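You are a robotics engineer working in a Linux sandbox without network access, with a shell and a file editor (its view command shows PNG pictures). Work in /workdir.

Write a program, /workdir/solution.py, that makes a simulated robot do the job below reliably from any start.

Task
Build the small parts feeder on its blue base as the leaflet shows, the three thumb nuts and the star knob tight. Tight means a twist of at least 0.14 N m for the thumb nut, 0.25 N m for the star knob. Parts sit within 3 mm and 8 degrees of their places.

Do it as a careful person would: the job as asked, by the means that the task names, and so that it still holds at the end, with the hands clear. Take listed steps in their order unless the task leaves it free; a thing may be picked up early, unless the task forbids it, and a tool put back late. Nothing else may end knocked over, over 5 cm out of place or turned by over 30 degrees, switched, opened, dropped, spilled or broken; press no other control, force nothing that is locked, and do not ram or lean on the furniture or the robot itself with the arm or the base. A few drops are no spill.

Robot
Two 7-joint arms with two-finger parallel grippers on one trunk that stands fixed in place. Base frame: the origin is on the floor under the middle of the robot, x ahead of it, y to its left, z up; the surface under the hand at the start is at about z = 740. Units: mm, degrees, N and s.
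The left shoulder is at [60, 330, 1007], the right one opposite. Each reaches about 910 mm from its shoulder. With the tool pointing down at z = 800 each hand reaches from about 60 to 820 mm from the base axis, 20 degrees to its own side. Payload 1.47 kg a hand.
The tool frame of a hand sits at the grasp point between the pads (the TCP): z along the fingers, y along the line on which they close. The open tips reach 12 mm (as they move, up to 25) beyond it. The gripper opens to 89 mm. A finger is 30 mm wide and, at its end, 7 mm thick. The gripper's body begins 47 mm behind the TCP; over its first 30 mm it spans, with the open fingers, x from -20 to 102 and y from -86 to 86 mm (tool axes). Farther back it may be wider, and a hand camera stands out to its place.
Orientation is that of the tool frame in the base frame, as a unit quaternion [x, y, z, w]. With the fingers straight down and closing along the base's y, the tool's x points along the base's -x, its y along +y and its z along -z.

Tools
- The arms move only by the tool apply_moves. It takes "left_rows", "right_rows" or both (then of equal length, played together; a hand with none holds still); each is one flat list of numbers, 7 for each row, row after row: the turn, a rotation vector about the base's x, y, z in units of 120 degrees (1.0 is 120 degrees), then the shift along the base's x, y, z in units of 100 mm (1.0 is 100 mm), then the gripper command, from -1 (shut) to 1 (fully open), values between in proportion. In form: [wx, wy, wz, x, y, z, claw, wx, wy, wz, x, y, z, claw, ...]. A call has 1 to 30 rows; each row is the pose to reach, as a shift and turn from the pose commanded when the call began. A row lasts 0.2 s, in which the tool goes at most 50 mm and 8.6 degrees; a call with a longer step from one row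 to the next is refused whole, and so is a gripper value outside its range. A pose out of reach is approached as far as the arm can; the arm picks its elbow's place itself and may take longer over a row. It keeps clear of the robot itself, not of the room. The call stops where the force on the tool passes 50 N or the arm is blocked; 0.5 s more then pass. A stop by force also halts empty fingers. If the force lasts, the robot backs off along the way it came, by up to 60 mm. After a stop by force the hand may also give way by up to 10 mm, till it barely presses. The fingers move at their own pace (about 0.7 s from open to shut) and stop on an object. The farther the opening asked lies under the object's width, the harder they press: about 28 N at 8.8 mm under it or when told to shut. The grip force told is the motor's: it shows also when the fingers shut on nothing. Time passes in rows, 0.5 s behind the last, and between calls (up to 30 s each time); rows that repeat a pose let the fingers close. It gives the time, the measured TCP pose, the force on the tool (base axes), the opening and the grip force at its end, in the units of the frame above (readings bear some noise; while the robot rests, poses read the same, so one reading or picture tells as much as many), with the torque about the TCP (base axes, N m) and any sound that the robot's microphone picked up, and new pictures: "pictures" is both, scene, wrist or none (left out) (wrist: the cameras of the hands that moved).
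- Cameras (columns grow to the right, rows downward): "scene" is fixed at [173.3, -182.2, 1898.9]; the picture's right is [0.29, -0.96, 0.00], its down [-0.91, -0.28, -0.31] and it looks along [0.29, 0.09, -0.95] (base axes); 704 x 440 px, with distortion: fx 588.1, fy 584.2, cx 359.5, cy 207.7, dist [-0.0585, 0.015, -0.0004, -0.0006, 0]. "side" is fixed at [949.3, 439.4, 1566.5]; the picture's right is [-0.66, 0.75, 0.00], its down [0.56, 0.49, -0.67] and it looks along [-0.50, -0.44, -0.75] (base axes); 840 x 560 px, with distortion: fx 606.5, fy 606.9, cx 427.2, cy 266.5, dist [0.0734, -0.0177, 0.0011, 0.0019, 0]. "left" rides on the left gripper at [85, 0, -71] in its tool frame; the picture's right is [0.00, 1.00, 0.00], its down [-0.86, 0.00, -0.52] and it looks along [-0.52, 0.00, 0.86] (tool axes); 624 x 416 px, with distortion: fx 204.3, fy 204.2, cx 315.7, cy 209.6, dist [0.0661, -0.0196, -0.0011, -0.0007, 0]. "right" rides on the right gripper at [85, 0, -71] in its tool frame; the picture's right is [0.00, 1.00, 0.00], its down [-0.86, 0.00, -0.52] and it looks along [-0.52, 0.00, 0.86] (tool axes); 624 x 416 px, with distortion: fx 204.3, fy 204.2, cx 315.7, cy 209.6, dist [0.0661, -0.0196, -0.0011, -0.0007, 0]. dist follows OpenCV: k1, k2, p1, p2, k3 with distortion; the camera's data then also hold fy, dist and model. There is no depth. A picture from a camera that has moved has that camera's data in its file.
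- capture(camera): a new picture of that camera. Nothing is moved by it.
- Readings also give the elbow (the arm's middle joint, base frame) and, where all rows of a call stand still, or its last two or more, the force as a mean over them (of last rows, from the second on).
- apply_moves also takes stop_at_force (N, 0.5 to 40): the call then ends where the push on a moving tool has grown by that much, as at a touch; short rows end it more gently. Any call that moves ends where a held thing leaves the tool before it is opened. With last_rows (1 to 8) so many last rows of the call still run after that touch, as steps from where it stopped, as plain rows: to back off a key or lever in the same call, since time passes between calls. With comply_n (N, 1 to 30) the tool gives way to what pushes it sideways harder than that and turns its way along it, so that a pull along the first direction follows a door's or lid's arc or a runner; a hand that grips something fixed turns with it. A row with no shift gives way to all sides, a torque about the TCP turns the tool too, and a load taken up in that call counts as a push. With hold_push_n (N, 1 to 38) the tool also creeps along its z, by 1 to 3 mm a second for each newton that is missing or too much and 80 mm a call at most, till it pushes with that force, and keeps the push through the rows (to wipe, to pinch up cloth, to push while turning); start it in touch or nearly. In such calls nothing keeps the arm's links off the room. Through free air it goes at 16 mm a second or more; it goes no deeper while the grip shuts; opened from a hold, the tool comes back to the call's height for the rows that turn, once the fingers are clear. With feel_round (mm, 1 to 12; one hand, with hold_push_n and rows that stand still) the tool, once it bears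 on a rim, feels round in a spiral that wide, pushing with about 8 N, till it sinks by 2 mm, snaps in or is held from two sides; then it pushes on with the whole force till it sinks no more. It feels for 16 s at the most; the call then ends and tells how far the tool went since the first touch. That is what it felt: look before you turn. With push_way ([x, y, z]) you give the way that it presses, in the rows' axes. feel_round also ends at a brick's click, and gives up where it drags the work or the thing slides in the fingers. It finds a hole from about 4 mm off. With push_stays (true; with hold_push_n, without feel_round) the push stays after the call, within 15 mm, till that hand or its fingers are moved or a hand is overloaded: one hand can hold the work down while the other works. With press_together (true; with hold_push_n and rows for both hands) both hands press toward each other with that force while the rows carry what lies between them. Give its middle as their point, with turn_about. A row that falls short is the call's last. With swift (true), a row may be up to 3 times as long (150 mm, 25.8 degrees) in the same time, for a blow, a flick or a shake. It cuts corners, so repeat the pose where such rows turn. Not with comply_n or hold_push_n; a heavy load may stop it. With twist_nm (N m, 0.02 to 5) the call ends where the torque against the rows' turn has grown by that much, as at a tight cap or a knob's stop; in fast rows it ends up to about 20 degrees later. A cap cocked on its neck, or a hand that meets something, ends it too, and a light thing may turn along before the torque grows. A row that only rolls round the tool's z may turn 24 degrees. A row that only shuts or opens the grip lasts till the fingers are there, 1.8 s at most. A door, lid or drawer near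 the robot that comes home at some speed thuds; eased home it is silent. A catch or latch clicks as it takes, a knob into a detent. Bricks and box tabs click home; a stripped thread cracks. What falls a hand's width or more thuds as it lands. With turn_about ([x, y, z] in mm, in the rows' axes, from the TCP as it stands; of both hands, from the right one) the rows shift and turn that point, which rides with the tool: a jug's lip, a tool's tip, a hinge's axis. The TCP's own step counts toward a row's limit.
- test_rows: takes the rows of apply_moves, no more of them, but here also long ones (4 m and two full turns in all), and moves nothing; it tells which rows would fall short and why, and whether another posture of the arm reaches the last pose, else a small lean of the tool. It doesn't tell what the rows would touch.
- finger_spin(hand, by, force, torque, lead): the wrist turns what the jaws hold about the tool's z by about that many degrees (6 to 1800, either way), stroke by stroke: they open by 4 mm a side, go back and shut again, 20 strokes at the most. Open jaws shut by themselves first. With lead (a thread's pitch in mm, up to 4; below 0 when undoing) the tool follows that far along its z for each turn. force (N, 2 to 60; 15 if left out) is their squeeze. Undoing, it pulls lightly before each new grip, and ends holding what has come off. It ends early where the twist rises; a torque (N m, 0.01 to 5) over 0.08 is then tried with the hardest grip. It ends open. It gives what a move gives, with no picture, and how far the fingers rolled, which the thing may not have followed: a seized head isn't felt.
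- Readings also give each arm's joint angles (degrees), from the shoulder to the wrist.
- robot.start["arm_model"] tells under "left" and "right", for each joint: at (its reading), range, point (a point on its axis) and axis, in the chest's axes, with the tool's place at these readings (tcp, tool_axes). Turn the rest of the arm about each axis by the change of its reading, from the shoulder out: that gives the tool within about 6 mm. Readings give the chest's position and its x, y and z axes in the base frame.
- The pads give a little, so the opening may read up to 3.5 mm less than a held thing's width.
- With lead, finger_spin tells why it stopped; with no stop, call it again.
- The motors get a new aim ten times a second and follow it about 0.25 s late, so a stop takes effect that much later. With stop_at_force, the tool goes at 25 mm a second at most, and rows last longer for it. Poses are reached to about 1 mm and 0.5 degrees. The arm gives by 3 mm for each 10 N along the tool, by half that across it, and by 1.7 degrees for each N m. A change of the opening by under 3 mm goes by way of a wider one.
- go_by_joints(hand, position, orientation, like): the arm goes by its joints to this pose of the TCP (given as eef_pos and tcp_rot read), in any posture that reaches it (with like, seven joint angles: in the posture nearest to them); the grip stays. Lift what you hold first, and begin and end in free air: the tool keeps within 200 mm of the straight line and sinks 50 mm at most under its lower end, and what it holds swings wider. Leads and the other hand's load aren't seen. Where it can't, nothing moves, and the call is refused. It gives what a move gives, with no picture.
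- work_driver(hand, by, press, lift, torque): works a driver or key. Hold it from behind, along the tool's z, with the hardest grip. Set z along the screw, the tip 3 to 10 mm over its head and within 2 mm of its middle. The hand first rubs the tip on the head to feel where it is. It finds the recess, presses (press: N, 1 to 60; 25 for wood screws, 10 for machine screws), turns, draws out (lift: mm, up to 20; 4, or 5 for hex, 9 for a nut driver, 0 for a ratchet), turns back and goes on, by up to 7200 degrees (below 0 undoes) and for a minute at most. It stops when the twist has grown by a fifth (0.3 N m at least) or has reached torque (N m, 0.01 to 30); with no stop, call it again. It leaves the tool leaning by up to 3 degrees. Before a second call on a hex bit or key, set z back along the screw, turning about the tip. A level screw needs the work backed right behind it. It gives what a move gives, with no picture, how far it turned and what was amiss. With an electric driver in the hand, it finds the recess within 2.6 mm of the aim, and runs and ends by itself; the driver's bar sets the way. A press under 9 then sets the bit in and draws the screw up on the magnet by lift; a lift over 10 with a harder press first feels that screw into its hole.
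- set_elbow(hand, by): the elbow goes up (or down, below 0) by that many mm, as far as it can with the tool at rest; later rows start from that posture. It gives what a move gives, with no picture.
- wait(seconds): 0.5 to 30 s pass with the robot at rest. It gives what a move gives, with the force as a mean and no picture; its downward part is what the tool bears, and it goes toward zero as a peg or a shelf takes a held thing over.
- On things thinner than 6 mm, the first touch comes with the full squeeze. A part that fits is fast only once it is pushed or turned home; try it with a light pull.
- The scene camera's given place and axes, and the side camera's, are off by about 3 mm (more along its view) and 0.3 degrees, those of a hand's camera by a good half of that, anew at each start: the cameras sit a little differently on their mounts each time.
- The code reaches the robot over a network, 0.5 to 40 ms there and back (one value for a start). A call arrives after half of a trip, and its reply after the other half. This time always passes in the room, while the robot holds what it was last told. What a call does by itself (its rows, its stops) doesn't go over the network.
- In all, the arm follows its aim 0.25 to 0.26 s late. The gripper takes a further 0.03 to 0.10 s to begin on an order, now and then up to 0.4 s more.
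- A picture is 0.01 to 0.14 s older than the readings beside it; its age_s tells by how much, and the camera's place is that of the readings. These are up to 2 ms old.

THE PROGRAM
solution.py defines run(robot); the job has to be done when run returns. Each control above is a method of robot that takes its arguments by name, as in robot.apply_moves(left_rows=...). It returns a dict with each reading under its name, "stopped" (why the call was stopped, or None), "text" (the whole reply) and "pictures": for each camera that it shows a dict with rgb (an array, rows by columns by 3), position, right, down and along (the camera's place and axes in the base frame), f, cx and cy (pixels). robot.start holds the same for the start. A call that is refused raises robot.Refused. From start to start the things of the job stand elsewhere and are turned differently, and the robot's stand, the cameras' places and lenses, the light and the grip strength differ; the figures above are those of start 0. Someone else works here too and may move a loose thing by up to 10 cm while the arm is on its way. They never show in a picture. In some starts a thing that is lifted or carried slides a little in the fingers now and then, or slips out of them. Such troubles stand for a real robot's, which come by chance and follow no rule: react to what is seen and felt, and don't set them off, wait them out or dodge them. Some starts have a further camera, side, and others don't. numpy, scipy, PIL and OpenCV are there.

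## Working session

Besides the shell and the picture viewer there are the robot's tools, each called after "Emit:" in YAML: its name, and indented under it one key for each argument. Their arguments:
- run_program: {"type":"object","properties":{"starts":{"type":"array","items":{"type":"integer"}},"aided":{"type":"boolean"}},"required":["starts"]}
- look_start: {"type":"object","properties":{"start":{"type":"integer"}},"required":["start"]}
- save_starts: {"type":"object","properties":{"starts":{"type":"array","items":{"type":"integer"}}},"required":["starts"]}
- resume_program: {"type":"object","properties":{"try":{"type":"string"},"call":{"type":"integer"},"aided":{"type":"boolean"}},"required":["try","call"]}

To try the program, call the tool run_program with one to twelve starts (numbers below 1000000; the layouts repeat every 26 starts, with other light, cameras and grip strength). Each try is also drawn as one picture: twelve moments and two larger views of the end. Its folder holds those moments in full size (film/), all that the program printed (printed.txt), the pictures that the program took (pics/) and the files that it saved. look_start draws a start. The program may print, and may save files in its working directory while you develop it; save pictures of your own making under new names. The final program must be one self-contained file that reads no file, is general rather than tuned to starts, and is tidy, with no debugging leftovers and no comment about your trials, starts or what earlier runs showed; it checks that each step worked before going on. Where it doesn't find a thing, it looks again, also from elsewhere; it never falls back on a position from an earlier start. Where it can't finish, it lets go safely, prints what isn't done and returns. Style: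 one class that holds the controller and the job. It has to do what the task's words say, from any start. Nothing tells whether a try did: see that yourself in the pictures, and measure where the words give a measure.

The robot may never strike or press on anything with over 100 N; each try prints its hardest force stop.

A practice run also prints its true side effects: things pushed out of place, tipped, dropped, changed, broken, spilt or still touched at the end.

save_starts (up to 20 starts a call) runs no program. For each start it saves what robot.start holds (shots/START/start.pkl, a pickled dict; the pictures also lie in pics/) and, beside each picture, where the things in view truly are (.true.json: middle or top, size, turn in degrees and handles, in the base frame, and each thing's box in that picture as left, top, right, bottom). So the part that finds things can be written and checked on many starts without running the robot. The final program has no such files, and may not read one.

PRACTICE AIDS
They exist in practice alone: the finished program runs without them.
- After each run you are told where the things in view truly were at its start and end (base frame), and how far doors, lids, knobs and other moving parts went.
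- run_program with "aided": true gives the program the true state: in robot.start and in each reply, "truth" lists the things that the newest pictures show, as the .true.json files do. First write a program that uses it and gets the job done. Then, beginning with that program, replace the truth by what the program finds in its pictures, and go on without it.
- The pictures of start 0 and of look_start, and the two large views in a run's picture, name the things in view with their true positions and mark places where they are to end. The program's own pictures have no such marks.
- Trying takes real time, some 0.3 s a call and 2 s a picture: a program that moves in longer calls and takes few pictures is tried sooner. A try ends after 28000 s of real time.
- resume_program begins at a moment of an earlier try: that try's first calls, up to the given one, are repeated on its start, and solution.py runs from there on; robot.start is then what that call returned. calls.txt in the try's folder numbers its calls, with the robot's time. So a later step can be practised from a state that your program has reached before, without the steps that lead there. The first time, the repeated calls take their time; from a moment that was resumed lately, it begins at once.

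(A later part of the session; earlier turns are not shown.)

```bash
cd /workdir && ls && wc -l src/*.py
```

```text
ba.py
ba0.py
boot.py
boot0.pkl
boot1.pkl
build.py
caltest.py
collect_main.py
dbg1.py
dev_tail.py
ds.py
e1.py
ed.py
ei.py
es.py
es2.py
ev.py
fit0.py
fit1.py
fit2.pkl
fit2.py
fit3.py
fit4.pkl
fit4.py
fit5.pkl
fit5.py
fit6.py
geo.py
leaf.py
learn.py
lg.py
lib.py
lib0.py
mock.py
mon.log
mon.sh
mont.py
o1.txt
o2.txt
ortho.py
pics
plantest.py
resume.py
runs
short.py
shots
show1.py
solution.py
speed.py
src
src_old1
src_old2
src_old3
src_old4
src_old5
start0
sv.py
t1.py
t2.py
t3.py
t4.py
t5.py
tr.py
tv.py
v
vdev.py
x1.py
x10.py
x11.py
x12.py
x2.py
x3.py
x4.py
x5.py
x6.py
x7.py
x8.py
x9.py
y1.py
y2.py
y3.py
y4.py
y5.py
y6.py
y7.py
z1.py
z2.py
z3.py
   359 src/a_geometry.py
   140 src/b_arm.py
   166 src/c_camera.py
   335 src/d_search.py
   175 src/e_job.py
   187 src/m_motion.py
   207 src/n_look.py
   108 src/o_plan.py
   291 src/p_work.py
  1968 total
```

```bash
cd /workdir && cat src/e_job.py
```

```text
# ---------------------------------------------------------------- grips and steps

QUARTERS = range(0, 360, 90)
PITCHES = range(-180, 180, 15)


def pinch(point, width, yaw, depth, pitch=0, shift=0, cost=0, fits=False, roll=0):
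    """A tool pose in a part's frame. The pads close on a point, with the tips so deep beyond it and their
    middle shifted aside. Only a grip that fits is used to put the part into the feeder."""
    tool = pose(*point, yaw=yaw, roll=roll) @ pose(pitch=pitch) @ DOWN @ pose(x=shift, z=depth - tip_depth(width))
    return Record(pose=tool, point=np.array(point, float), width=width, yaw=yaw, fits=fits, cost=cost + (shift / 10) ** 2)


def from_above(point, width, yaws, depths, shifts=(0,), cost=0, pitches=(0, -12, 12, -25, 25)):
    return [pinch(point, width, yaw, depth, pitch, shift, cost + 0.5 * (depths[0] - depth) + abs(pitch) / 4, True)
            for yaw in yaws for depth in depths for shift in shifts for pitch in pitches]


def from_all_sides(point, width, yaws, depths=(9, 6, 4), cost=0):
    return [pinch(point, width, yaw, depth, pitch, shift, cost + 0.4 * (depths[0] - depth))
            for yaw in yaws for depth in depths for pitch in PITCHES for shift in (0, -6, 6, -11, 11)]


def when_lying(point, width, yaws, roll=0):
    """Shallow grips for drawing a lying part out of a tight place; rolled by 90 degrees, they close on its ends."""
    return [pinch(point, width, yaw, depth, pitch, shift, 3 - 0.4 * depth, roll=roll)
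            for yaw in yaws for depth in (5, 2, -0.5) for pitch in PITCHES[::2] for shift in (0, -6, 6, -11, 11)]


def by_the_rim(radius, height, wall, bearings, depths):
    return [grip for angle in bearings for grip in from_above(
        turn(2, angle) @ (radius, 0, height), wall, (angle + 90, angle - 90), depths)]


def tool_grips(reach, height):
    """Grips for a track tool whose arm ends so far from its body's middle, at that height."""
    return (from_above((0, 0, 28), 18, (0,), (8, 4.5), (4.5, 8)) + from_above((0, 0, 28), 18, (180,), (8, 4.5), (-4.5, -8))
            + from_all_sides((0, 0, 24), 18, (0, 180)) + from_all_sides(((reach - 9) / 2, 0, height), reach + 9, (90, 270), cost=1)
            + when_lying((0, 0, 17), 34, (0, 180), 90) + when_lying((0, 0, 4), 18, (90, 270)))


def part(grips, entry, sure, short=0, push=0, leans=(0,), **thread):
    """How a part is handled. Entry is the height above its seat at which it meets its counterpart, and
    short the height at which a thread or the fingers stop it. Sure is the match that confirms it in close
    pictures, push the force that seats it, and leans are those at which it may be let go on the table."""
    return Record(grips=grips, entry=entry, sure=sure, short=short, push=push, leans=leans, thread=thread)


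PARTS = {
    "feeder base": part([], entry=0, sure=0.6),
    "magnet coil": part(
        from_above((0, 0, 60), 20, (0, 180), (5.5, 2)) + from_above((0, 0, 60), 26.6, (90, 270), (5.5, 2), cost=1)
        + from_all_sides((0, 0, 32), 27, (0, 180)) + from_all_sides((0, 0, 32), 34.4, (90, 270)),
        entry=10, sure=0.5, push=10),
    "spring pack": part(
        from_above((7.2, 0, 63), 22, (0, 180), (9, 5), (0, -6, 6)) + from_above((7.2, 0, 63), 20, (90, 270), (6,), cost=1)
        + from_all_sides((7.2, 0, 63), 22, (0, 180)) + from_all_sides((7.2, 0, 63), 20, (90, 270))
        + when_lying((0, 0, 8), 33, (90, 270)) + when_lying((7.2, 0, 63), 20, (90, 270)),
        entry=10, sure=0.25, push=10),
    "drive plate": part(
        from_above((0, 0, 22), 41.5, ROUND, (9, 7)) + from_all_sides((0, 0, 22), 41.5, ROUND, (6,)),
        entry=19, sure=1.1, push=10),
    "thumb nut": part(
        from_above((0, 0, 9), 19, ROUND, (3, 1.5), pitches=(0,)) + from_all_sides((0, 0, 9), 19, ROUND, (6, 4))
        + when_lying((0, 0, 7.4), 14.7, (0, 180), 90) + when_lying((0, 0, 9), 19, QUARTERS),
        entry=12, sure=0.75, short=8, leans=(0, 15, 90, 105), tight=0.14, squeeze=10),
    "drive cover": part(by_the_rim(80.7, 79, 3.5, ROUND, (8,)), entry=10, sure=0.7, short=7),
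    "feeder bowl": part(by_the_rim(80, 29, 4, (*range(60, 160, 20), 207, 270, 335), (15, 11, 7, 1)), entry=4.5, sure=0.9),
    "centre cone": part(
        from_above((0, 0, 5), 54, ROUND, (3, 0)) + from_all_sides((0, 0, 5), 54, ROUND, (6, 3)),
        entry=37, sure=0.9, push=6, leans=(0, 15, 90, 105)),
    "clamp washer": part(from_above((0, 0, 1.5), 27.8, ROUND, (4.5, 1)), entry=19, sure=0.4, short=4),
    "star knob": part(
        from_above((0, 0, 23), 37.8, range(0, 360, 60), (8,), pitches=(0,)) + from_all_sides((0, 0, 23), 37.8, range(0, 360, 60)),
        entry=16, sure=0.35, short=12.5, leans=(0, 90, 105), tight=0.25, squeeze=4.5),
    "light gate": part(tool_grips(34.2, 25), entry=16, sure=0.6, push=15),
    "air jet": part(tool_grips(25.5, 26), entry=16, sure=0.6, push=15),
    "track wiper": part(tool_grips(27, 22), entry=16, sure=0.6, push=15),
}
# The leaflet's steps: each part, the thing that carries it, and its seat in that thing's frame.
STEPS = [Record(name=name, carrier=carrier, seat=seat) for name, carrier, seats in (
    ("magnet coil", "feeder base", [pose(z=24)]),
    ("spring pack", "feeder base", [raised(pocket, 24) for pocket in POCKETS]),
    ("drive plate", "feeder base", [pose(z=94)]),
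    ("thumb nut", "drive plate", [raised(pocket @ STUD, 7) for pocket in POCKETS]),
    ("drive cover", "feeder base", [pose(z=24)]),
    ("feeder bowl", "drive plate", [pose(z=34)]),
    ("centre cone", "feeder bowl", [pose(z=4)]),
    ("clamp washer", "feeder bowl", [pose(z=22)]),
    ("star knob", "feeder bowl", [pose(z=25)]),
    *((name, "feeder bowl", [raised(LUGS[name], 24) @ pose(yaw=180)]) for name in LUGS)) for seat in seats]
SEARCH_ORDER = ["drive cover", "feeder bowl", "drive plate", "holders", "magnet coil", "spring pack", "light gate",
                "track wiper", "air jet", "thumb nut", "centre cone", "star knob", "clamp washer"]
WASHER_POST = pose(z=16)


def facing_out(x, y, z, tilt=0):
    """A tool pose with the camera on the far side, the fingers tilted away from the robot."""
    return pose(x, y, z, pitch=-tilt) @ pose(yaw=180) @ DOWN


def new_thing(name, place, quality):
    """A thing in the room. Its pose is stale while it is lost; it is checked if it has had a close look
    since anything was last picked up; its step is set once it is built in."""
    return Record(name=name, model=SHAPES[name], pose=place, quality=quality, lost=False, checked=False,
                  step=None, grip=None, taken=None, grasp=None)


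def alike(model, place):
    """The poses in which a model looks as it does at a pose."""
    return [place @ pose(yaw=angle) for angle in range(0, 360, model.period or 30)]


def nearest_alike(model, place, other):
    """Of all poses in which a model looks as it does at a pose, the one nearest to another."""
    yaw = bearing(place[:3, :2].T @ other[:3, 0])
    return place @ pose(yaw=round(yaw / model.period) * model.period if model.period else yaw)


def grounded(model, place):
    """A pose set down on the table or a holder, if it is within a picture's error of that."""
    gaps = TABLE + np.array([0, 8, 16]) - lowest(model, place)
    return raised(place, gaps[np.abs(gaps) < 2.5].sum())


def squared(model, place):
    """A pose that looks the same, with a round thing's y axis level."""
    return place @ pose(yaw=bearing(place[2, :2])) if model.period == 0 and 9 < lean(place) < 171 else place


def flattened(place):
    """A pose at the origin, turned the shortest way until one of its axes is plumb."""
    axis = place[:3, np.abs(place[2, :3]).argmax()]
    return frame(swing(axis, (0, 0, np.sign(axis[2]))) @ place[:3, :3], (0, 0, 0))


def workable(tool):
    """Whether the fingers point downward and close along a nearly level line."""
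    return tool[2, 2] < -0.17 and abs(tool[2, 1]) < 0.6


def cheaper(best, pickup, leave, goal, fits, extra=0):
    """The better of a move and a new one, which takes a thing by that pickup and leaves it at the goal."""
    if leave is None:
        return best
    cost = pickup.cost + leave.cost + extra + np.abs(leave.joints - pickup.take.joints).max() / 150
    return best if best and best.cost <= cost else Record(**{**vars(pickup), "cost": cost}, leave=leave, goal=goal, fits=fits)


def vantages(hand, point, reach):
    """Tool poses whose camera has a point well in its picture from about so far off, and a cost for each."""
    outward = bearing(point - SHOULDER[hand])
    rotations = [(turn(2, outward) @ turn(1, -tilt) @ turn(2, yaw) @ DOWN[:3, :3], tilt)
                 for tilt in (0, 20, 40) for yaw in range(0, 360, 45)]
    ways = [turn(2, outward + angle) @ turn(1, slant)[:, 2] for slant in (15, 30, 45) for angle in ROUND]
    return [(frame(rotation, point + way * reach * far - rotation @ HAND_CAMERA[:3, 3]), tilt / 30 + 4 * (far - 1))
            for rotation, tilt in rotations for way in ways for far in (1, 1.25, 1.6, 2.1)
            if way @ rotation @ HAND_CAMERA[:3, 2] < -0.85]


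class FeederBuilder:
    """Looks, plans and moves; build() does the job."""

    def __init__(self, robot):
        self.robot, self.reading = robot, dict(robot.start)
        self.aim = {hand: self.tool(hand) for hand in HANDS}
        self.claw = dict.fromkeys(HANDS, OPEN)
        self.mounts = {camera: np.eye(4) for camera in robot.start["pictures"]}
        self.tints = {}
        self.things, self.failures = [], []
        self.base = self.held = None
        self.hand = HANDS[0]
        self.area = BENCH
```

```bash
cd /workdir && cat src/o_plan.py
```

```text
    # ------------------------------------------------------------ planning

    def effort(self, hand, tool, grip, cloud):
        """What it costs a hand to work at a pose, and how wide it may open there; None if it cannot."""
        tips = lowest_tip(tool, grip.width)
        joints = posture(hand, tool) if lowest_corner(tool) > TABLE + 6 and tips > TABLE + 0.45 else None
        ready = tool @ pose(z=-BACK_OFF)
        if joints is None or posture(hand, ready) is None or posture(hand, raised(ready, 70)) is None:
            return None
        arm = arm_balls(skeleton(hand, joints)[0])
        if (np.minimum(cloud.query(arm[:, :3])[0], arm[:, 2] - TABLE) - arm[:, 3]).min() < 5:
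            return None
        balls = hand_balls(OPEN)
        if least_gap(np.vstack([np.c_[apply(tool, balls[:, :3]), balls[:, 3]], arm[-5:]]), TRUNK) < 10:
            return None
        cost = strain(joints) / 2 + 1 / (0.5 + tips - TABLE) + 5 * sum(
            name == hand and norm(difference(tool, place)) < 20 for name, place in self.failures)
        points, options = apply(inverse(tool), cloud.data[norm(cloud.data - apply(tool, (0, 0, -90))) < 200]), []
        back = np.array([0, 0, BACK_OFF])
        passed = np.vstack([points + way for way in (0, back / 2, back, back - 25 * tool[2, :3], back - 60 * tool[2, :3])])
        shut = finger_room(grip.width, points)
        for gap in (7, 4, 2.5) if shut > 0.4 else ():
            room = min(shut, finger_room(grip.width + 2 * gap, passed))
            if room > 0.4:
                options.append((cost + 4 / (0.5 + room) + 4 / gap, grip.width + 2 * gap))
            if room > min(3, shut - 0.1):
                break
        return Record(cost=min(options)[0], opening=min(options)[1], joints=joints, tool=tool) if options else None

    def pickups(self, thing, grip, cloud):
        """The ways to take a thing by a grip, one for each hand that can."""
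        tool, own = thing.pose @ grip.pose, apply(inverse(grip.pose), thing.model.cloud)
        for hand in HANDS if workable(tool) else ():
            take = self.effort(hand, tool, grip, cloud)
            if take and finger_room(take.opening, np.vstack([own, own + (0, 0, BACK_OFF)])) > 0.5:
                cost = grip.cost + take.cost + 6 * abs(tool[2, 1]) + 0.7 * (hand != self.hand)
                yield Record(hand=hand, grip=grip, take=take, cost=cost)

    def plan_fit(self, thing, seat, *but):
        """The best way to take a thing straight to its seat, or None."""
        cloud, known, best = self.cloud(thing, *but), {}, None
        short = 0 if PARTS[thing.name].thread else PARTS[thing.name].short
        for grip in sorted((grip for grip in PARTS[thing.name].grips if grip.fits), key=lambda grip: grip.cost):
            if best and grip.cost > best.grip.cost and grip.cost + 4 > best.cost:
                break
            for move, place in itertools.product(self.pickups(thing, grip, cloud), alike(thing.model, seat)):
                tool = raised(place, short) @ grip.pose
                key = (move.hand, *tool.round(1).ravel())
                if key not in known:
                    known[key] = self.effort(move.hand, tool, grip, cloud)
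                best = cheaper(best, move, known[key], place, True)
        return best

    def free_spots(self, thing, cloud, hand):
        """Bare places on the table for a hand to put a thing, in reach of the hand nearest to the base; and their costs."""
        grid = grid_over(self.area + np.outer((1, -1), (1, 1)) * (35 + thing.model.radius / 2), 10, TABLE).reshape(-1, 3)
        room = cKDTree(cloud.data[:, :2]).query(grid[:, :2])[0] - 0.9 * thing.model.radius
        builder = min(HANDS, key=lambda name: norm(SHOULDER[name] - self.base.pose[:3, 3]))
        own, other = (norm((grid - SHOULDER[name])[:, :2]) for name in (hand, builder))
        costs = 120 / np.maximum(room, 1) + (norm(grid - thing.pose[:3, 3]) + norm(grid - self.base.pose[:3, 3])) / 400
        costs += np.maximum(own - 680, 0) / 30 + np.maximum(other - 620, 0) / 30
        usable = np.flatnonzero((room > 12) & (np.minimum(own, other) > 280) & (own < 830) & (other < 690))
        spots = []
        for index in usable[np.argsort(costs[usable])]:
            if len(spots) < 14 and all(norm(grid[index] - spot) > 60 for spot, _ in spots):
                spots.append((grid[index], costs[index]))
        return spots

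    def releases(self, thing, as_it_lies):
        """Grips with poses over the origin in which they can let a thing go, and their costs, the cheapest
        first. These leave it upright or nearer to that, or else as it lies now."""
        now, flat, found = lean(thing.pose), flattened(thing.pose), []
        for grip in (grip for grip in PARTS[thing.name].grips if workable(thing.pose @ grip.pose)):
            turns = [(pose(pitch=tilt * sign) @ pose(yaw=-grip.yaw), tilt % 90 / 10 + 20 * (tilt > 45))
                     for tilt in PARTS[thing.name].leans for sign in (1, -1) if tilt == 0 < sign or 0 < tilt < now - 40]
            for place, cost in [(flat, 0)] if as_it_lies else turns:
                tool = place @ grip.pose
                if workable(tool):
                    rest = 0.5 - lowest(thing.model, place)
                    height = max(rest, 1.5 - lowest_tip(tool, grip.width), 7 - lowest_corner(tool))
                    cost += (height - rest) / 1.5 + 2 * (2 + tool[2, 2] + (thing.pose @ grip.pose)[2, 2])
                    found += [(cost, grip, raised(place, height))] * int(height < rest + 6)
        return sorted(found, key=lambda release: release[0] + release[1].cost)

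    def plan_rest(self, thing, *but):
        """The best way to put a thing on a free spot, or None. If it cannot be raised from
        where it lies, it is moved and turned so that it can."""
        cloud, best = self.cloud(thing, *but), None
        spots = {hand: self.free_spots(thing, cloud, hand) for hand in HANDS}

        @functools.cache
        def leads_on(x, y, yaw):
            there = new_thing(thing.name, pose(x, y, yaw=yaw) @ flattened(thing.pose), 0)
            there.pose = raised(there.pose, TABLE - lowest(thing.model, there.pose))
            return any(move.cost < 12 for _, grip, _ in self.releases(there, False) for move in self.pickups(there, grip, cloud))

        for as_it_lies in (False, True)[:1 + int(lean(thing.pose) > 9)]:
            for cost, grip, place in [] if best else self.releases(thing, as_it_lies):
                if best and cost + grip.cost + 8 > best.cost:
                    break
                for move in self.pickups(thing, grip, cloud):
                    for (spot, toll), yaw in itertools.product(spots[move.hand], ROUND):
                        promising = best is None or cost + move.cost + toll + 2.5 < best.cost
                        if promising and (not as_it_lies or leads_on(*spot[:2], yaw)):
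                            goal = pose(*spot, yaw=yaw) @ place
                            best = cheaper(best, move, self.effort(move.hand, goal @ grip.pose, grip, cloud), goal, False, cost + toll)
        return best
```

```bash
cd /workdir && cat src/p_work.py
```

```text
    # ------------------------------------------------------------ handling

    def pick(self, thing, move):
        """Take a thing and lift it clear. True if it is in the hand."""
        self.use(move.hand)
        tool = move.take.tool
        ready = tool @ pose(z=-BACK_OFF)
        if not self.travel(self.hover_over(ready)):
            return False
        quality, shown = self.match(thing, [self.snap()])
        if shown > 0.3 and quality < 0.15:
            return False
        for other in self.things:
            other.checked = False
        self.claw[self.hand] = move.take.opening
        self.glide(raised(ready, 10))
        arrived = self.glide(ready, 5, stop_at_force=8)
        if arrived:
            self.settle(ready, 1.2)
            if self.shift(tool[:3, 2] * BACK_OFF, 5, stop_at_force=8):
                self.settle(tool, 0.8)
            arrived = norm(self.tool()[:3, 3] - tool[:3, 3]) < 2.5
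        if arrived:
            slide = apply(inverse(self.tool()), apply(thing.pose, move.grip.point)) - apply(inverse(move.grip.pose), move.grip.point)
            self.set_claw(0)
        if not (arrived and self.holding(move.grip)):
            self.withdraw(move.take.opening)
            return False
        self.held, thing.grip = thing, move.grip
        thing.grasp = thing.taken = shifted(inverse(move.grip.pose), slide * (1, 0, 1))
        self.shift((0, 0, 12), 4, stop_at_force=25)
        self.rise()
        return True

    def withdraw(self, opening):
        """Open the hand and draw it back into free air."""
        if self.held:
            self.held.pose, self.held = self.tool() @ self.held.grasp, None
        self.set_claw(opening)
        self.shift(-self.tool()[:3, 2] * BACK_OFF, 8)
        self.rise()

    def carry_over(self, goal, height):
        """Bring the held thing to a height above a pose. True if there was a way."""
        tool = raised(goal @ inverse(self.held.grasp), height)
        if not self.travel(self.hover_over(raised(tool, -15))):
            return False
        self.sight()
        tool = raised(goal @ inverse(self.held.grasp), height)
        self.glide(raised(tool, 12))
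        self.glide(tool, 5, stop_at_force=4)
        return True

    def sight(self):
        """Correct the held thing's pose in the hand by a new view; it may have slid down or tipped. Gives the view."""
        thing, view, tool = self.held, self.snap(), self.tool()
        model, fingers, by_rim = thing.model, view.covers[:8], thing.grip.width < 5
        start, pivot = tool @ thing.taken, frame(thing.grip.pose[:3, :3], thing.grip.point)
        down = unit(tool[:3, 1] * tool[2, 1] - (0, 0, 1))
        tilts = range(-12, 13, 3)
        trials = np.array([shifted(start, slide * down) @ pivot @ pose(pitch=pitch, roll=roll) @ inverse(pivot)
                           for slide in np.arange(-3, 20, 1.5) for pitch in tilts for roll in (tilts if by_rim else [0])])

        def fit(seed, across, along):
            leeway = (across, 0.3, along, 3 if by_rim else 0.3, 1, 0.3)
            return refine(model, seed, [view], (4, 3, 2, 1.5, 1, 0.7), leeway, fingers, pivot=pivot)

        places = [fit(seed, 1.5, 0.3) for seed in [start, *distinct(model, trials, rate(model, trials, [view], 1), 5, 3)]]
        slid = fit(start, 0.3, 3)
        if (start @ pivot - slid @ pivot)[2, 3] > 1.5:
            places[0] = slid
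        totals, shown = np.transpose([judge(model, place, [view], fingers) for place in places])
        best = totals.argmax() if totals.max() > max(1.4 * totals[0] + 0.22 * shown[0], 0.6 * shown[0]) else 0
        thing.grasp = inverse(tool) @ places[best]
        if best:
            thing.taken = thing.grasp
        return view

    def set_down(self, goal, opening):
        """Put the held thing on the table or a holder. True if there was a way."""
        if not self.carry_over(goal, 8):
            return False
        self.swing_to(raised(goal @ inverse(self.held.grasp), 8), self.joints())
        self.shift((0, 0, -8.5), 2, stop_at_force=4)
        self.withdraw(opening)
        return True

    def rub(self, radius):
        """Slide the held part about under a light push, out along a spiral and back, so that it drops into its seat."""
        share = np.arange(1, 31) / 30
        size, angle = radius * np.minimum(1.3 * np.sin(np.pi * share), 1), 7 * np.pi * share
        start = self.aim[self.hand] @ self.held.grasp
        path = [start @ pose(r * np.cos(a), r * np.sin(a), yaw=r / 2 * np.sin(1.6 * a)) for r, a in zip(size, angle)]
        self.send([place @ inverse(self.held.grasp) for place in path], hold_push_n=4, push_way=[0, 0, -1])

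    def insert(self, goal, carrier):
        """Bring the held part down into its seat. True if it went in."""
        thing, part = self.held, PARTS[self.held.name]
        home, seat, clear = carrier.pose, inverse(carrier.pose) @ goal, part.entry + 3
        if not self.carry_over(goal, clear + 2):
            return False

        def gap():
            return (self.tool() @ thing.grasp)[2, 3] - goal[2, 3] - part.short

        for radius in (1.3, 1.8, 2.3, 3, 1.8, 4):
            views, load = [self.sight()], moved(thing.model.solids, self.tool() @ thing.grasp)
            if norm(difference(thing.grasp @ thing.grip.pose, np.eye(4))[3:]) > 5:
                return False
            self.move_feeder(home @ inverse(carrier.pose))
            self.track(carrier, views, *load)
            if carrier is self.base and len(self.feeder()) < 5 and self.gone(carrier, views, *load):
                carrier.lost = True
                return False
            self.swing_to(raised(carrier.pose @ seat @ inverse(thing.grasp), clear), self.joints())
            self.shift((0, 0, (0 if part.thread else part.short) - clear - 1.5), 2, stop_at_force=3)
            for _ in range(3):
                before = gap()
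                if before > 1.5:
                    self.rub(radius)
                if gap() > before - 1:
                    break
            if gap() < np.clip((part.entry - part.short) / 2, 1.5, 5):
                break
            self.shift((0, 0, clear + 3 - gap() - part.short), 4)
        else:
            return False
        if part.push:
            self.stay(4, hold_push_n=part.push, push_way=[0, 0, -1])
            self.shift((0, 0, 0.3 * part.push))
        return True

    def free_roll(self, tool, opening, cloud):
        """The least and the greatest roll that the open hand can make at a pose, 150 degrees apart at the most."""
        def free(roll):
            return (abs(self.joints()[6] + SIDE[self.hand] * roll) < 165
                    and finger_room(opening, apply(inverse(tool @ pose(yaw=roll)), cloud.data)) > 3)

        low, high = (way * len(list(itertools.takewhile(free, way * np.arange(1, 16)))) for way in (-10, 10))
        low = max(low, min(-70, high - 150))
        return low, min(high, low + 150)

    def tighten(self, goal, tight, squeeze):
        """Start the held nut or knob on its thread and run it down stroke by stroke. Once it is snug, slow strokes with
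        the hardest grip draw it tight; while the fingers slip, less margin is asked of each. True if it bears the twist."""
        thing, hand, cloud = self.held, self.hand, self.cloud()
        start, opening = self.tool() @ thing.grasp, np.ptp(thing.model.corners[:, 0]) + 8
        yaw = bearing(self.tool()[:3, 1]) - 90
        tool = pose(*(start + goal)[:2, 3] / 2, (goal @ thing.grip.pose)[2, 3], yaw=yaw) @ DOWN
        low, high = self.free_roll(tool, opening, cloud)

        def stroke(closed, end, step, limit):
            self.claw[hand] = opening
            self.roll_to(tool @ pose(yaw=low), 23)
            self.claw[hand] = closed
            turned = self.roll_to(raised(tool, -0.6) @ pose(yaw=end), step, twist_nm=limit)
            tool[:2, 3] += np.clip(np.multiply(self.reading[f"{hand}_wrist_force"][:2], 0.06), -0.5, 0.5)
            return not turned and self.holding(thing.grip)

        rolls = [*range(0, low, -8), *range(low, high + 1, 8)]
        self.send([start @ pose(yaw=-roll) @ inverse(thing.grasp) for roll in rolls], hold_push_n=4, push_way=[0, 0, -1])
        thing.pose, self.held, rounds = goal, None, 0
        self.set_claw(opening)
        self.swing_to(tool @ pose(yaw=rolls[-1]), self.joints())
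        for _ in range(6000 // (high - low + 20)):
            if stroke(thing.grip.width - squeeze, high, 23, 0.1):
                rounds += 1
                if any(stroke(0, min(high, low + 70), 4, margin * tight) for margin in (1.4, 1.3, 1.2, 1.12, 1.05)):
                    return True
            if rounds == 3 or not self.holding(thing.grip):
                break
        return False

    def seated(self, thing, step):
        """Whether a thing's pose is that of a step's seat; if so it is noted as built in."""
        seat = self.named(step.carrier)[0].pose @ step.seat
        off = difference(thing.pose, nearest_alike(thing.model, seat, thing.pose))
        square = norm(off[3:5]) < 1 + 60 / thing.model.radius and (abs(off[5]) < 6 or PARTS[thing.name].thread)
        if square and norm(off[:2]) < 2.2 and abs(off[2]) < 2:
            thing.pose, thing.step = shifted(seat @ pose(yaw=off[5]), (*off[:2], 0)), step
        return thing.step is not None

    def verify(self, steps, things):
        """Look whether parts sit in the seats of their steps."""
        views = self.look_at(things[0], 2) if len(things) == 1 else self.look_at(self.base, 3)
        self.track(self.named(steps[0].carrier)[0], views)
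        for step, thing in zip(steps, things):
            others, thing.step = self.solids(thing), None
            places = [polish(thing.model, thing.pose, views, others, tumbled) for tumbled in (False, True)]
            thing.pose, thing.quality = likeliest(thing.model, places, views, others)
            if thing.quality < 0.5 * PARTS[thing.name].sure or not self.seated(thing, step):
                self.locate(thing)
                self.seated(thing, step)

    # ------------------------------------------------------------ the job

    def loose(self):
        return [thing for thing in self.things[1:] if thing.name in PARTS and thing.step is None]

    def on_feeder(self, thing):
        return norm(apply(inverse(self.base.pose), apply(thing.pose, thing.model.cloud))[:, :2]).min() < 84

    def choose(self, step):
        """The thing to handle next for a step, the part itself or what is in its way; its seat, if it
        is to go there; and the move for it. None if nothing can be gripped."""
        seat = self.named(step.carrier)[0].pose @ step.seat
        parts = sorted((thing for thing in self.loose() if thing.name == step.name),
                       key=lambda thing: (not self.on_feeder(thing), lean(thing.pose) > 9, norm(thing.pose[:3, 3] - seat[:3, 3])))
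        intruders = [thing for thing in self.loose() if self.on_feeder(thing) and thing is not parts[0]]
        options = [(thing, None) for thing in intruders] + [(thing, seat) for thing in parts]
        for thing, goal in options:
            if move := self.plan(thing, goal):
                return thing, goal, move
        for thing, goal in options:
            for other in sorted(self.loose(), key=lambda other: norm(other.pose[:3, 3] - thing.pose[:3, 3]))[1:4]:
                if move := self.plan(thing, goal, other) and self.plan(other, None):
                    return other, None, move
        for thing, _ in options:
            thing.lost = True
        return None

    def plan(self, thing, goal, *but):
        """A move that takes a thing to its seat if there is one; else to a better place on the table, or None."""
        return goal is not None and self.plan_fit(thing, goal, *but) or self.plan_rest(thing, *but)

    def lost(self):
        return [thing for thing in [self.base] + self.loose() if thing.lost]

    def advance(self, step):
        """Make one move toward a step of the leaflet."""
        while self.lost():
            self.use(self.nearest_hand(self.lost()[0].pose))
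            self.locate(self.lost()[0])
        if step.name == "drive plate":
            springs = self.named("spring pack")
            self.verify([spring.step for spring in springs], springs)
        if step is not self.open_steps()[0] or not (choice := self.choose(step)):
            return
        thing, goal, move = choice
        self.use(move.hand)
        self.locate(thing)
        if self.lost() or not (move := self.plan(thing, goal)):
            return
        origin, thread = thing.pose, PARTS[thing.name].thread
        if not self.pick(thing, move):
            self.failures.append((move.hand, move.take.tool))
        elif move.fits and self.insert(move.goal, self.named(step.carrier)[0]):
            tight = thread and self.tighten(move.goal, **thread)
            self.withdraw(move.leave.opening)
            thing.pose = move.goal
            self.verify([step], [thing])
            if thread and norm(thing.pose[:2, 3] - move.goal[:2, 3]) < 4 and not (tight and thing.step):
                thing.step = None
                raise RuntimeError(f"the {thing.name} does not run down tight on its thread")
        elif move.fits or not self.set_down(move.goal, move.leave.opening):
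            self.failures.append((move.hand, move.leave.tool))
            self.rise()
            if not self.set_down(origin, move.take.opening):
                raise RuntimeError(f"there is no free way for the {thing.name}")

    def open_steps(self):
        return [step for step in STEPS if not any(thing.step is step for thing in self.things)]

    def build(self):
        tries = []
        try:
            self.survey()
            while steps := self.open_steps():
                tries.append(steps[0])
                if sum(step is steps[0] for step in tries) > 12:
                    raise RuntimeError(f"the {steps[0].name} would not go in")
                try:
                    self.advance(steps[0])
                except InterruptedError:
                    self.withdraw(self.opening() + 14)
        except (RuntimeError, self.robot.Refused) as trouble:
            print(f"Stopped: {trouble}. Not done: {', '.join(step.name for step in self.open_steps())}.")
            self.let_go()
        self.travel(PARK[self.hand])

    def let_go(self):
        """Lower what is in the hand until something bears it, and leave it there."""
        thing, self.held = self.held, None
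        if thing:
            self.shift((0, 0, TABLE - lowest(thing.model, self.tool() @ thing.grasp)), 4, stop_at_force=4)
            self.withdraw(self.opening() + 14)


def run(robot):
    FeederBuilder(robot).build()
```

```bash
cd /workdir && cat src/n_look.py
```

```text
    # ------------------------------------------------------------ looking

    def picture(self, camera):
        """A raw view, with the solids of the robot that may cover parts of it."""
        view = bare_view(camera, self.robot.capture(camera=camera)["pictures"][camera])
        if camera in HANDS:
            view.given = shifted(view.given, self.tool(camera)[:3, 3] - (view.given @ inverse(HAND_CAMERA))[:3, 3])
        view.pose, view.covers = view.given @ self.mounts[camera], []
        for hand in HANDS:
            view.covers += moved(gripper(round(self.opening(hand)))[:10 if hand == camera else None], self.tool(hand))
            bends = skeleton(hand, self.joints(hand))[0]
            view.covers += [ring(0, 85, (-50, norm(b - a) + 50), "white", frame(swing((0, 0, 1), b - a), a))
                            for a, b in zip(bends, bends[1:]) if hand != camera]
        return view

    def snap(self):
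        """A view from the working hand, once it rests and, if it is empty, has opened."""
        self.set_claw(self.claw[self.hand] if self.held else OPEN)
        return develop(self.picture(self.hand), self.tints[self.hand])

    def sweep(self, places):
        """Raw views from places given for the left hand; the right one takes their mirror images."""
        views = []
        for hand in (self.hand, OTHER[self.hand]):
            self.use(hand)
            for x, y, tilt in places:
                for z in range(945, 1100, 50):
                    place = facing_out(x, -SIDE[hand] * y, z, tilt)
                    joints = posture(hand, place)
                    if joints is not None and self.room(joints, self.load_balls(), self.cloud()) > 25 and self.travel(place):
                        self.stay()
                        views.append(self.picture(hand))
                        break
        self.park()
        return views + [self.picture(camera) for camera in self.mounts if camera not in HANDS]

    def overview(self, aside=0):
        """New views of the whole table."""
        near, far = self.area[0, 0] + 130 + aside, min(self.area[0, 0] + 330 + aside, 690)
        views = self.sweep([(near, 400 - aside, 0), (far, 400 - aside, 22), (far, 130 - aside, 22), (near, 130 - aside, 0)])
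        return [develop(view, self.tints[view.camera]) for view in views]

    def look_at(self, thing, count):
        """Close views of a thing from directions well apart."""
        point, points = apply(thing.pose, thing.model.centre), apply(thing.pose, surface_points(thing.model, 24))
        balls, cloud, blockers, views = np.vstack([hand_balls(OPEN), self.load_balls()]), self.cloud(), self.solids(thing), []
        places, costs = map(np.array, zip(*vantages(self.hand, point, max(105 + thing.model.radius, FLOOR + 105 - point[2]))))
        eyes = (places @ HAND_CAMERA)[:, :3, 3]
        for _ in range(count):
            here, options = self.aim[self.hand], []
            guesses = costs + norm(places[:, :3, 3] - here[:3, 3]) / 300 + angle_between(places[:, :3, 0], here[:3, 0]) / 70
            for view in views:
                guesses += np.maximum(55 - angle_between(eyes - point, view.pose[:3, 3] - point), 0) / 8
            for index in np.argsort(guesses):
                joints = posture(self.hand, places[index])
                if joints is not None and self.room(joints, balls, cloud) > 18:
                    covered = hidden(blockers + moved(gripper(OPEN)[:10], places[index]), points, eyes[index]).mean()
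                    options.append((guesses[index] + 5 * covered + strain(joints) / 3 + np.abs(joints - self.joints()).max() / 120, index))
                if len(options) == 30:
                    break
            if any(self.travel(places[index], 1 + rank // 2) for rank, (_, index) in enumerate(sorted(options)[:4])):
                views.append(self.snap())
        return views

    def spot(self, name, views, area, count=1, heights=(0,)):
        """New things of one kind that the views may show, the likeliest first."""
        model, others, found, things = SHAPES[name], self.solids(), [], []
        for spot in likely_spots(model, views, area, others, count + 9, heights):
            found.append(find_at(model, spot, views, others))
            things = []
            for place, quality in sorted(found, key=lambda pair: -pair[1]):
                if all(norm(apply(place, model.centre) - apply(other.pose, model.centre)) > 0.6 * model.radius for other in things):
                    things.append(new_thing(name, grounded(model, place), quality))
            if len(found) > count and sum(thing.quality > 0.95 for thing in things) >= count:
                break
        return things

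    def calibrate(self, views):
        """Correct the mounts of the hands' cameras, and the place of the base, by views of it from all round."""
        close = []
        for hand in (self.hand, OTHER[self.hand]):
            self.use(hand)
            target = apply(self.base.pose, (0, 0, 34))
            outward = pose(yaw=bearing(target - SHOULDER[hand]))
            for yaw, tilt, reach in ((-130, 0, 230), (-45, -15, 200), (45, -15, 230), (130, 0, 200)):
                for extra, farther in itertools.product((0, -15, -30), (0, 40)):
                    turned = outward @ pose(pitch=extra) @ pose(yaw=180 + yaw) @ pose(pitch=tilt) @ DOWN
                    place = shifted(turned, target - apply(turned @ HAND_CAMERA, (0, 0, reach + farther)))
                    joints = posture(hand, place)
                    if joints is not None and self.room(joints, self.load_balls(), self.cloud()) > 5 and self.travel(place):
                        close.append(self.snap())
                        break
        model = self.base.model
        starts = spread_over(self.base.pose[None, :3, :3], np.zeros(3),
                             grid_over(self.base.pose[:2, 3] + [(-20, -20), (20, 20)], 2, TABLE).reshape(-1, 3))
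        start = starts[rate(model, starts, close, 2).argmax()].astype(float)
        self.base.pose = refine(model, start, close, (4, 3, 2, 1.5, 1, 0.7, 0.7), (20, 20, 0.1, 0.2, 0.2, 20), mounts=self.mounts)
        fixed = [view for view in views if view.camera not in HANDS]
        refine(model, self.base.pose, fixed, (12, 8, 5, 3, 2, 1), (0.01,) * 6, mounts=self.mounts)
        for view in views:
            view.pose = view.given @ self.mounts[view.camera]
        return close

    def survey(self):
        """Find the table, the base, the fixtures and all parts."""
        self.use(OTHER[self.hand])
        views = self.sweep([(340, 400, 0), (400, 130, 15)])
        self.tints = {camera: np.median([table_colour(view) for view in views if view.camera == camera], 0) for camera in self.mounts}
        views = [develop(view, self.tints[view.camera]) for view in views]
        self.area = table_span(views)
        for name in ("feeder base", "leaflet"):
            self.things += self.spot(name, views, self.area)[:1]
        self.base = self.things[0]
        views = self.calibrate(views) + self.overview()
        self.area = table_span(views)
        self.things[1:] = []
        self.things += self.spot("leaflet", views, self.area)[:1]
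        doubtful = []
        for name in SEARCH_ORDER:
            count, area, heights = max(1, sum(step.name == name for step in STEPS)), self.area, (0,)
            if name == "clamp washer":
                area, heights = (self.named("holders")[0].pose @ WASHER_POST)[:2, 3] + [(-8, -8), (8, 8)], (16,)
            found = self.spot(name, views, area, count, heights)
            found += [new_thing(name, self.base.pose, 0) for _ in range(count + 1)]
            self.things += found[:count]
            doubtful += [thing for thing in found[:count] if name in PARTS
                         and thing.quality < max(PARTS[name].sure, found[count].quality + 0.25)]
        for thing in doubtful:
            thing.lost = True

    def named(self, name):
        return [thing for thing in self.things if thing.name == name]

    def match(self, thing, views, *more):
        """How well views agree with a thing's pose, and how much of it they show past the other things and more solids."""
        total, shown = judge(thing.model, thing.pose, views, self.solids(thing) + list(more), 0.8)
        return total / (shown + 0.1), shown

    def gone(self, thing, views, *more):
        quality, shown = self.match(thing, views, *more)
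        return shown > 0.6 and quality < 0.1

    def audit(self, views, point):
        """Mark the loose parts round a point as lost that the views show to be gone from their places."""
        for thing in self.loose():
            if not (thing.lost or thing.checked) and norm(thing.pose[:3, 3] - point) < 150 + thing.model.radius:
                thing.lost = self.gone(thing, views)

    def lose(self, thing, place):
        """Note that a thing has fallen from a pose, and where it would land."""
        points, others = surface_points(thing.model, 200), self.solids(thing)
        while lowest(thing.model, place) > TABLE + 2 and (distance(others, apply(place, points)) < 0).mean() < 0.02:
            place = raised(place, -3)
        thing.pose, thing.lost = place, True

    def inspect(self, thing):
        """Look closely at a thing and correct its pose, or mark it as lost. Gives the views."""
        model, views = thing.model, self.look_at(thing, 2 + (thing.lost or lean(thing.pose) > 9 or thing.name == "thumb nut"))
        place, thing.quality = find_at(model, apply(thing.pose, anchor_of(model)), views, self.solids(thing), thing.pose)
        thing.lost, thing.checked = thing.quality < PARTS[thing.name].sure, True
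        if not thing.lost and thing is self.base:
            self.move_feeder(grounded(model, place) @ inverse(thing.pose))
        elif not thing.lost:
            thing.pose = squared(model, grounded(model, place))
        return views

    def locate(self, thing):
        """Make sure of a loose thing's pose; where it is gone, search near by and then everywhere."""
        last, views = thing.pose, self.inspect(thing)
        self.audit(views, last[:3, 3])
        for aside in (None, 0, 60, -40):
            if not thing.lost:
                return
            area = np.clip(last[:2, 3] + [(-160, -160), (160, 160)], *self.area) if aside is None else self.area
            views = views if aside is None else self.overview(aside)
            for guess in self.spot(thing.name, views, area, 1, self.levels(area)):
                if thing.lost and guess.quality > PARTS[thing.name].sure / 3:
                    change = guess.pose @ inverse(thing.pose)
                    for moving in self.feeder() if thing is self.base else [thing]:
                        moving.pose = change @ moving.pose
                    self.use(self.nearest_hand(thing.pose))
                    self.inspect(thing)
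        if thing.lost:
            raise RuntimeError(f"the {thing.name} is not to be found")

    def levels(self, area):
        """The heights above the table at which a loose thing may rest in an area."""
        tops = {"feeder base": 34, "drive plate": 7, "feeder bowl": 4}
        return [0] + [thing.pose[2, 3] + tops[thing.name] - TABLE for thing in self.feeder()
                      if thing.name in tops and norm(np.clip(thing.pose[:2, 3], *area) - thing.pose[:2, 3]) < 80]

    def feeder(self):
        return [self.base] + [thing for thing in self.things if thing.step]

    def track(self, carrier, views, *more):
        """Correct the place of the whole feeder by views of one of its large parts."""
        place = refine(carrier.model, carrier.pose, views, (2.5, 1.5, 1, 0.7), (0.7, 0.7, 0.02, 0.02, 0.02, 0.5),
                       self.solids(carrier) + list(more))
        self.move_feeder(place @ inverse(carrier.pose))

    def move_feeder(self, change):
        for thing in self.feeder():
            thing.pose = change @ thing.pose

    def nearest_hand(self, place):
        return min(HANDS, key=lambda hand: norm(place[:3, 3] - SHOULDER[hand]) - 60 * (hand == self.hand))
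```

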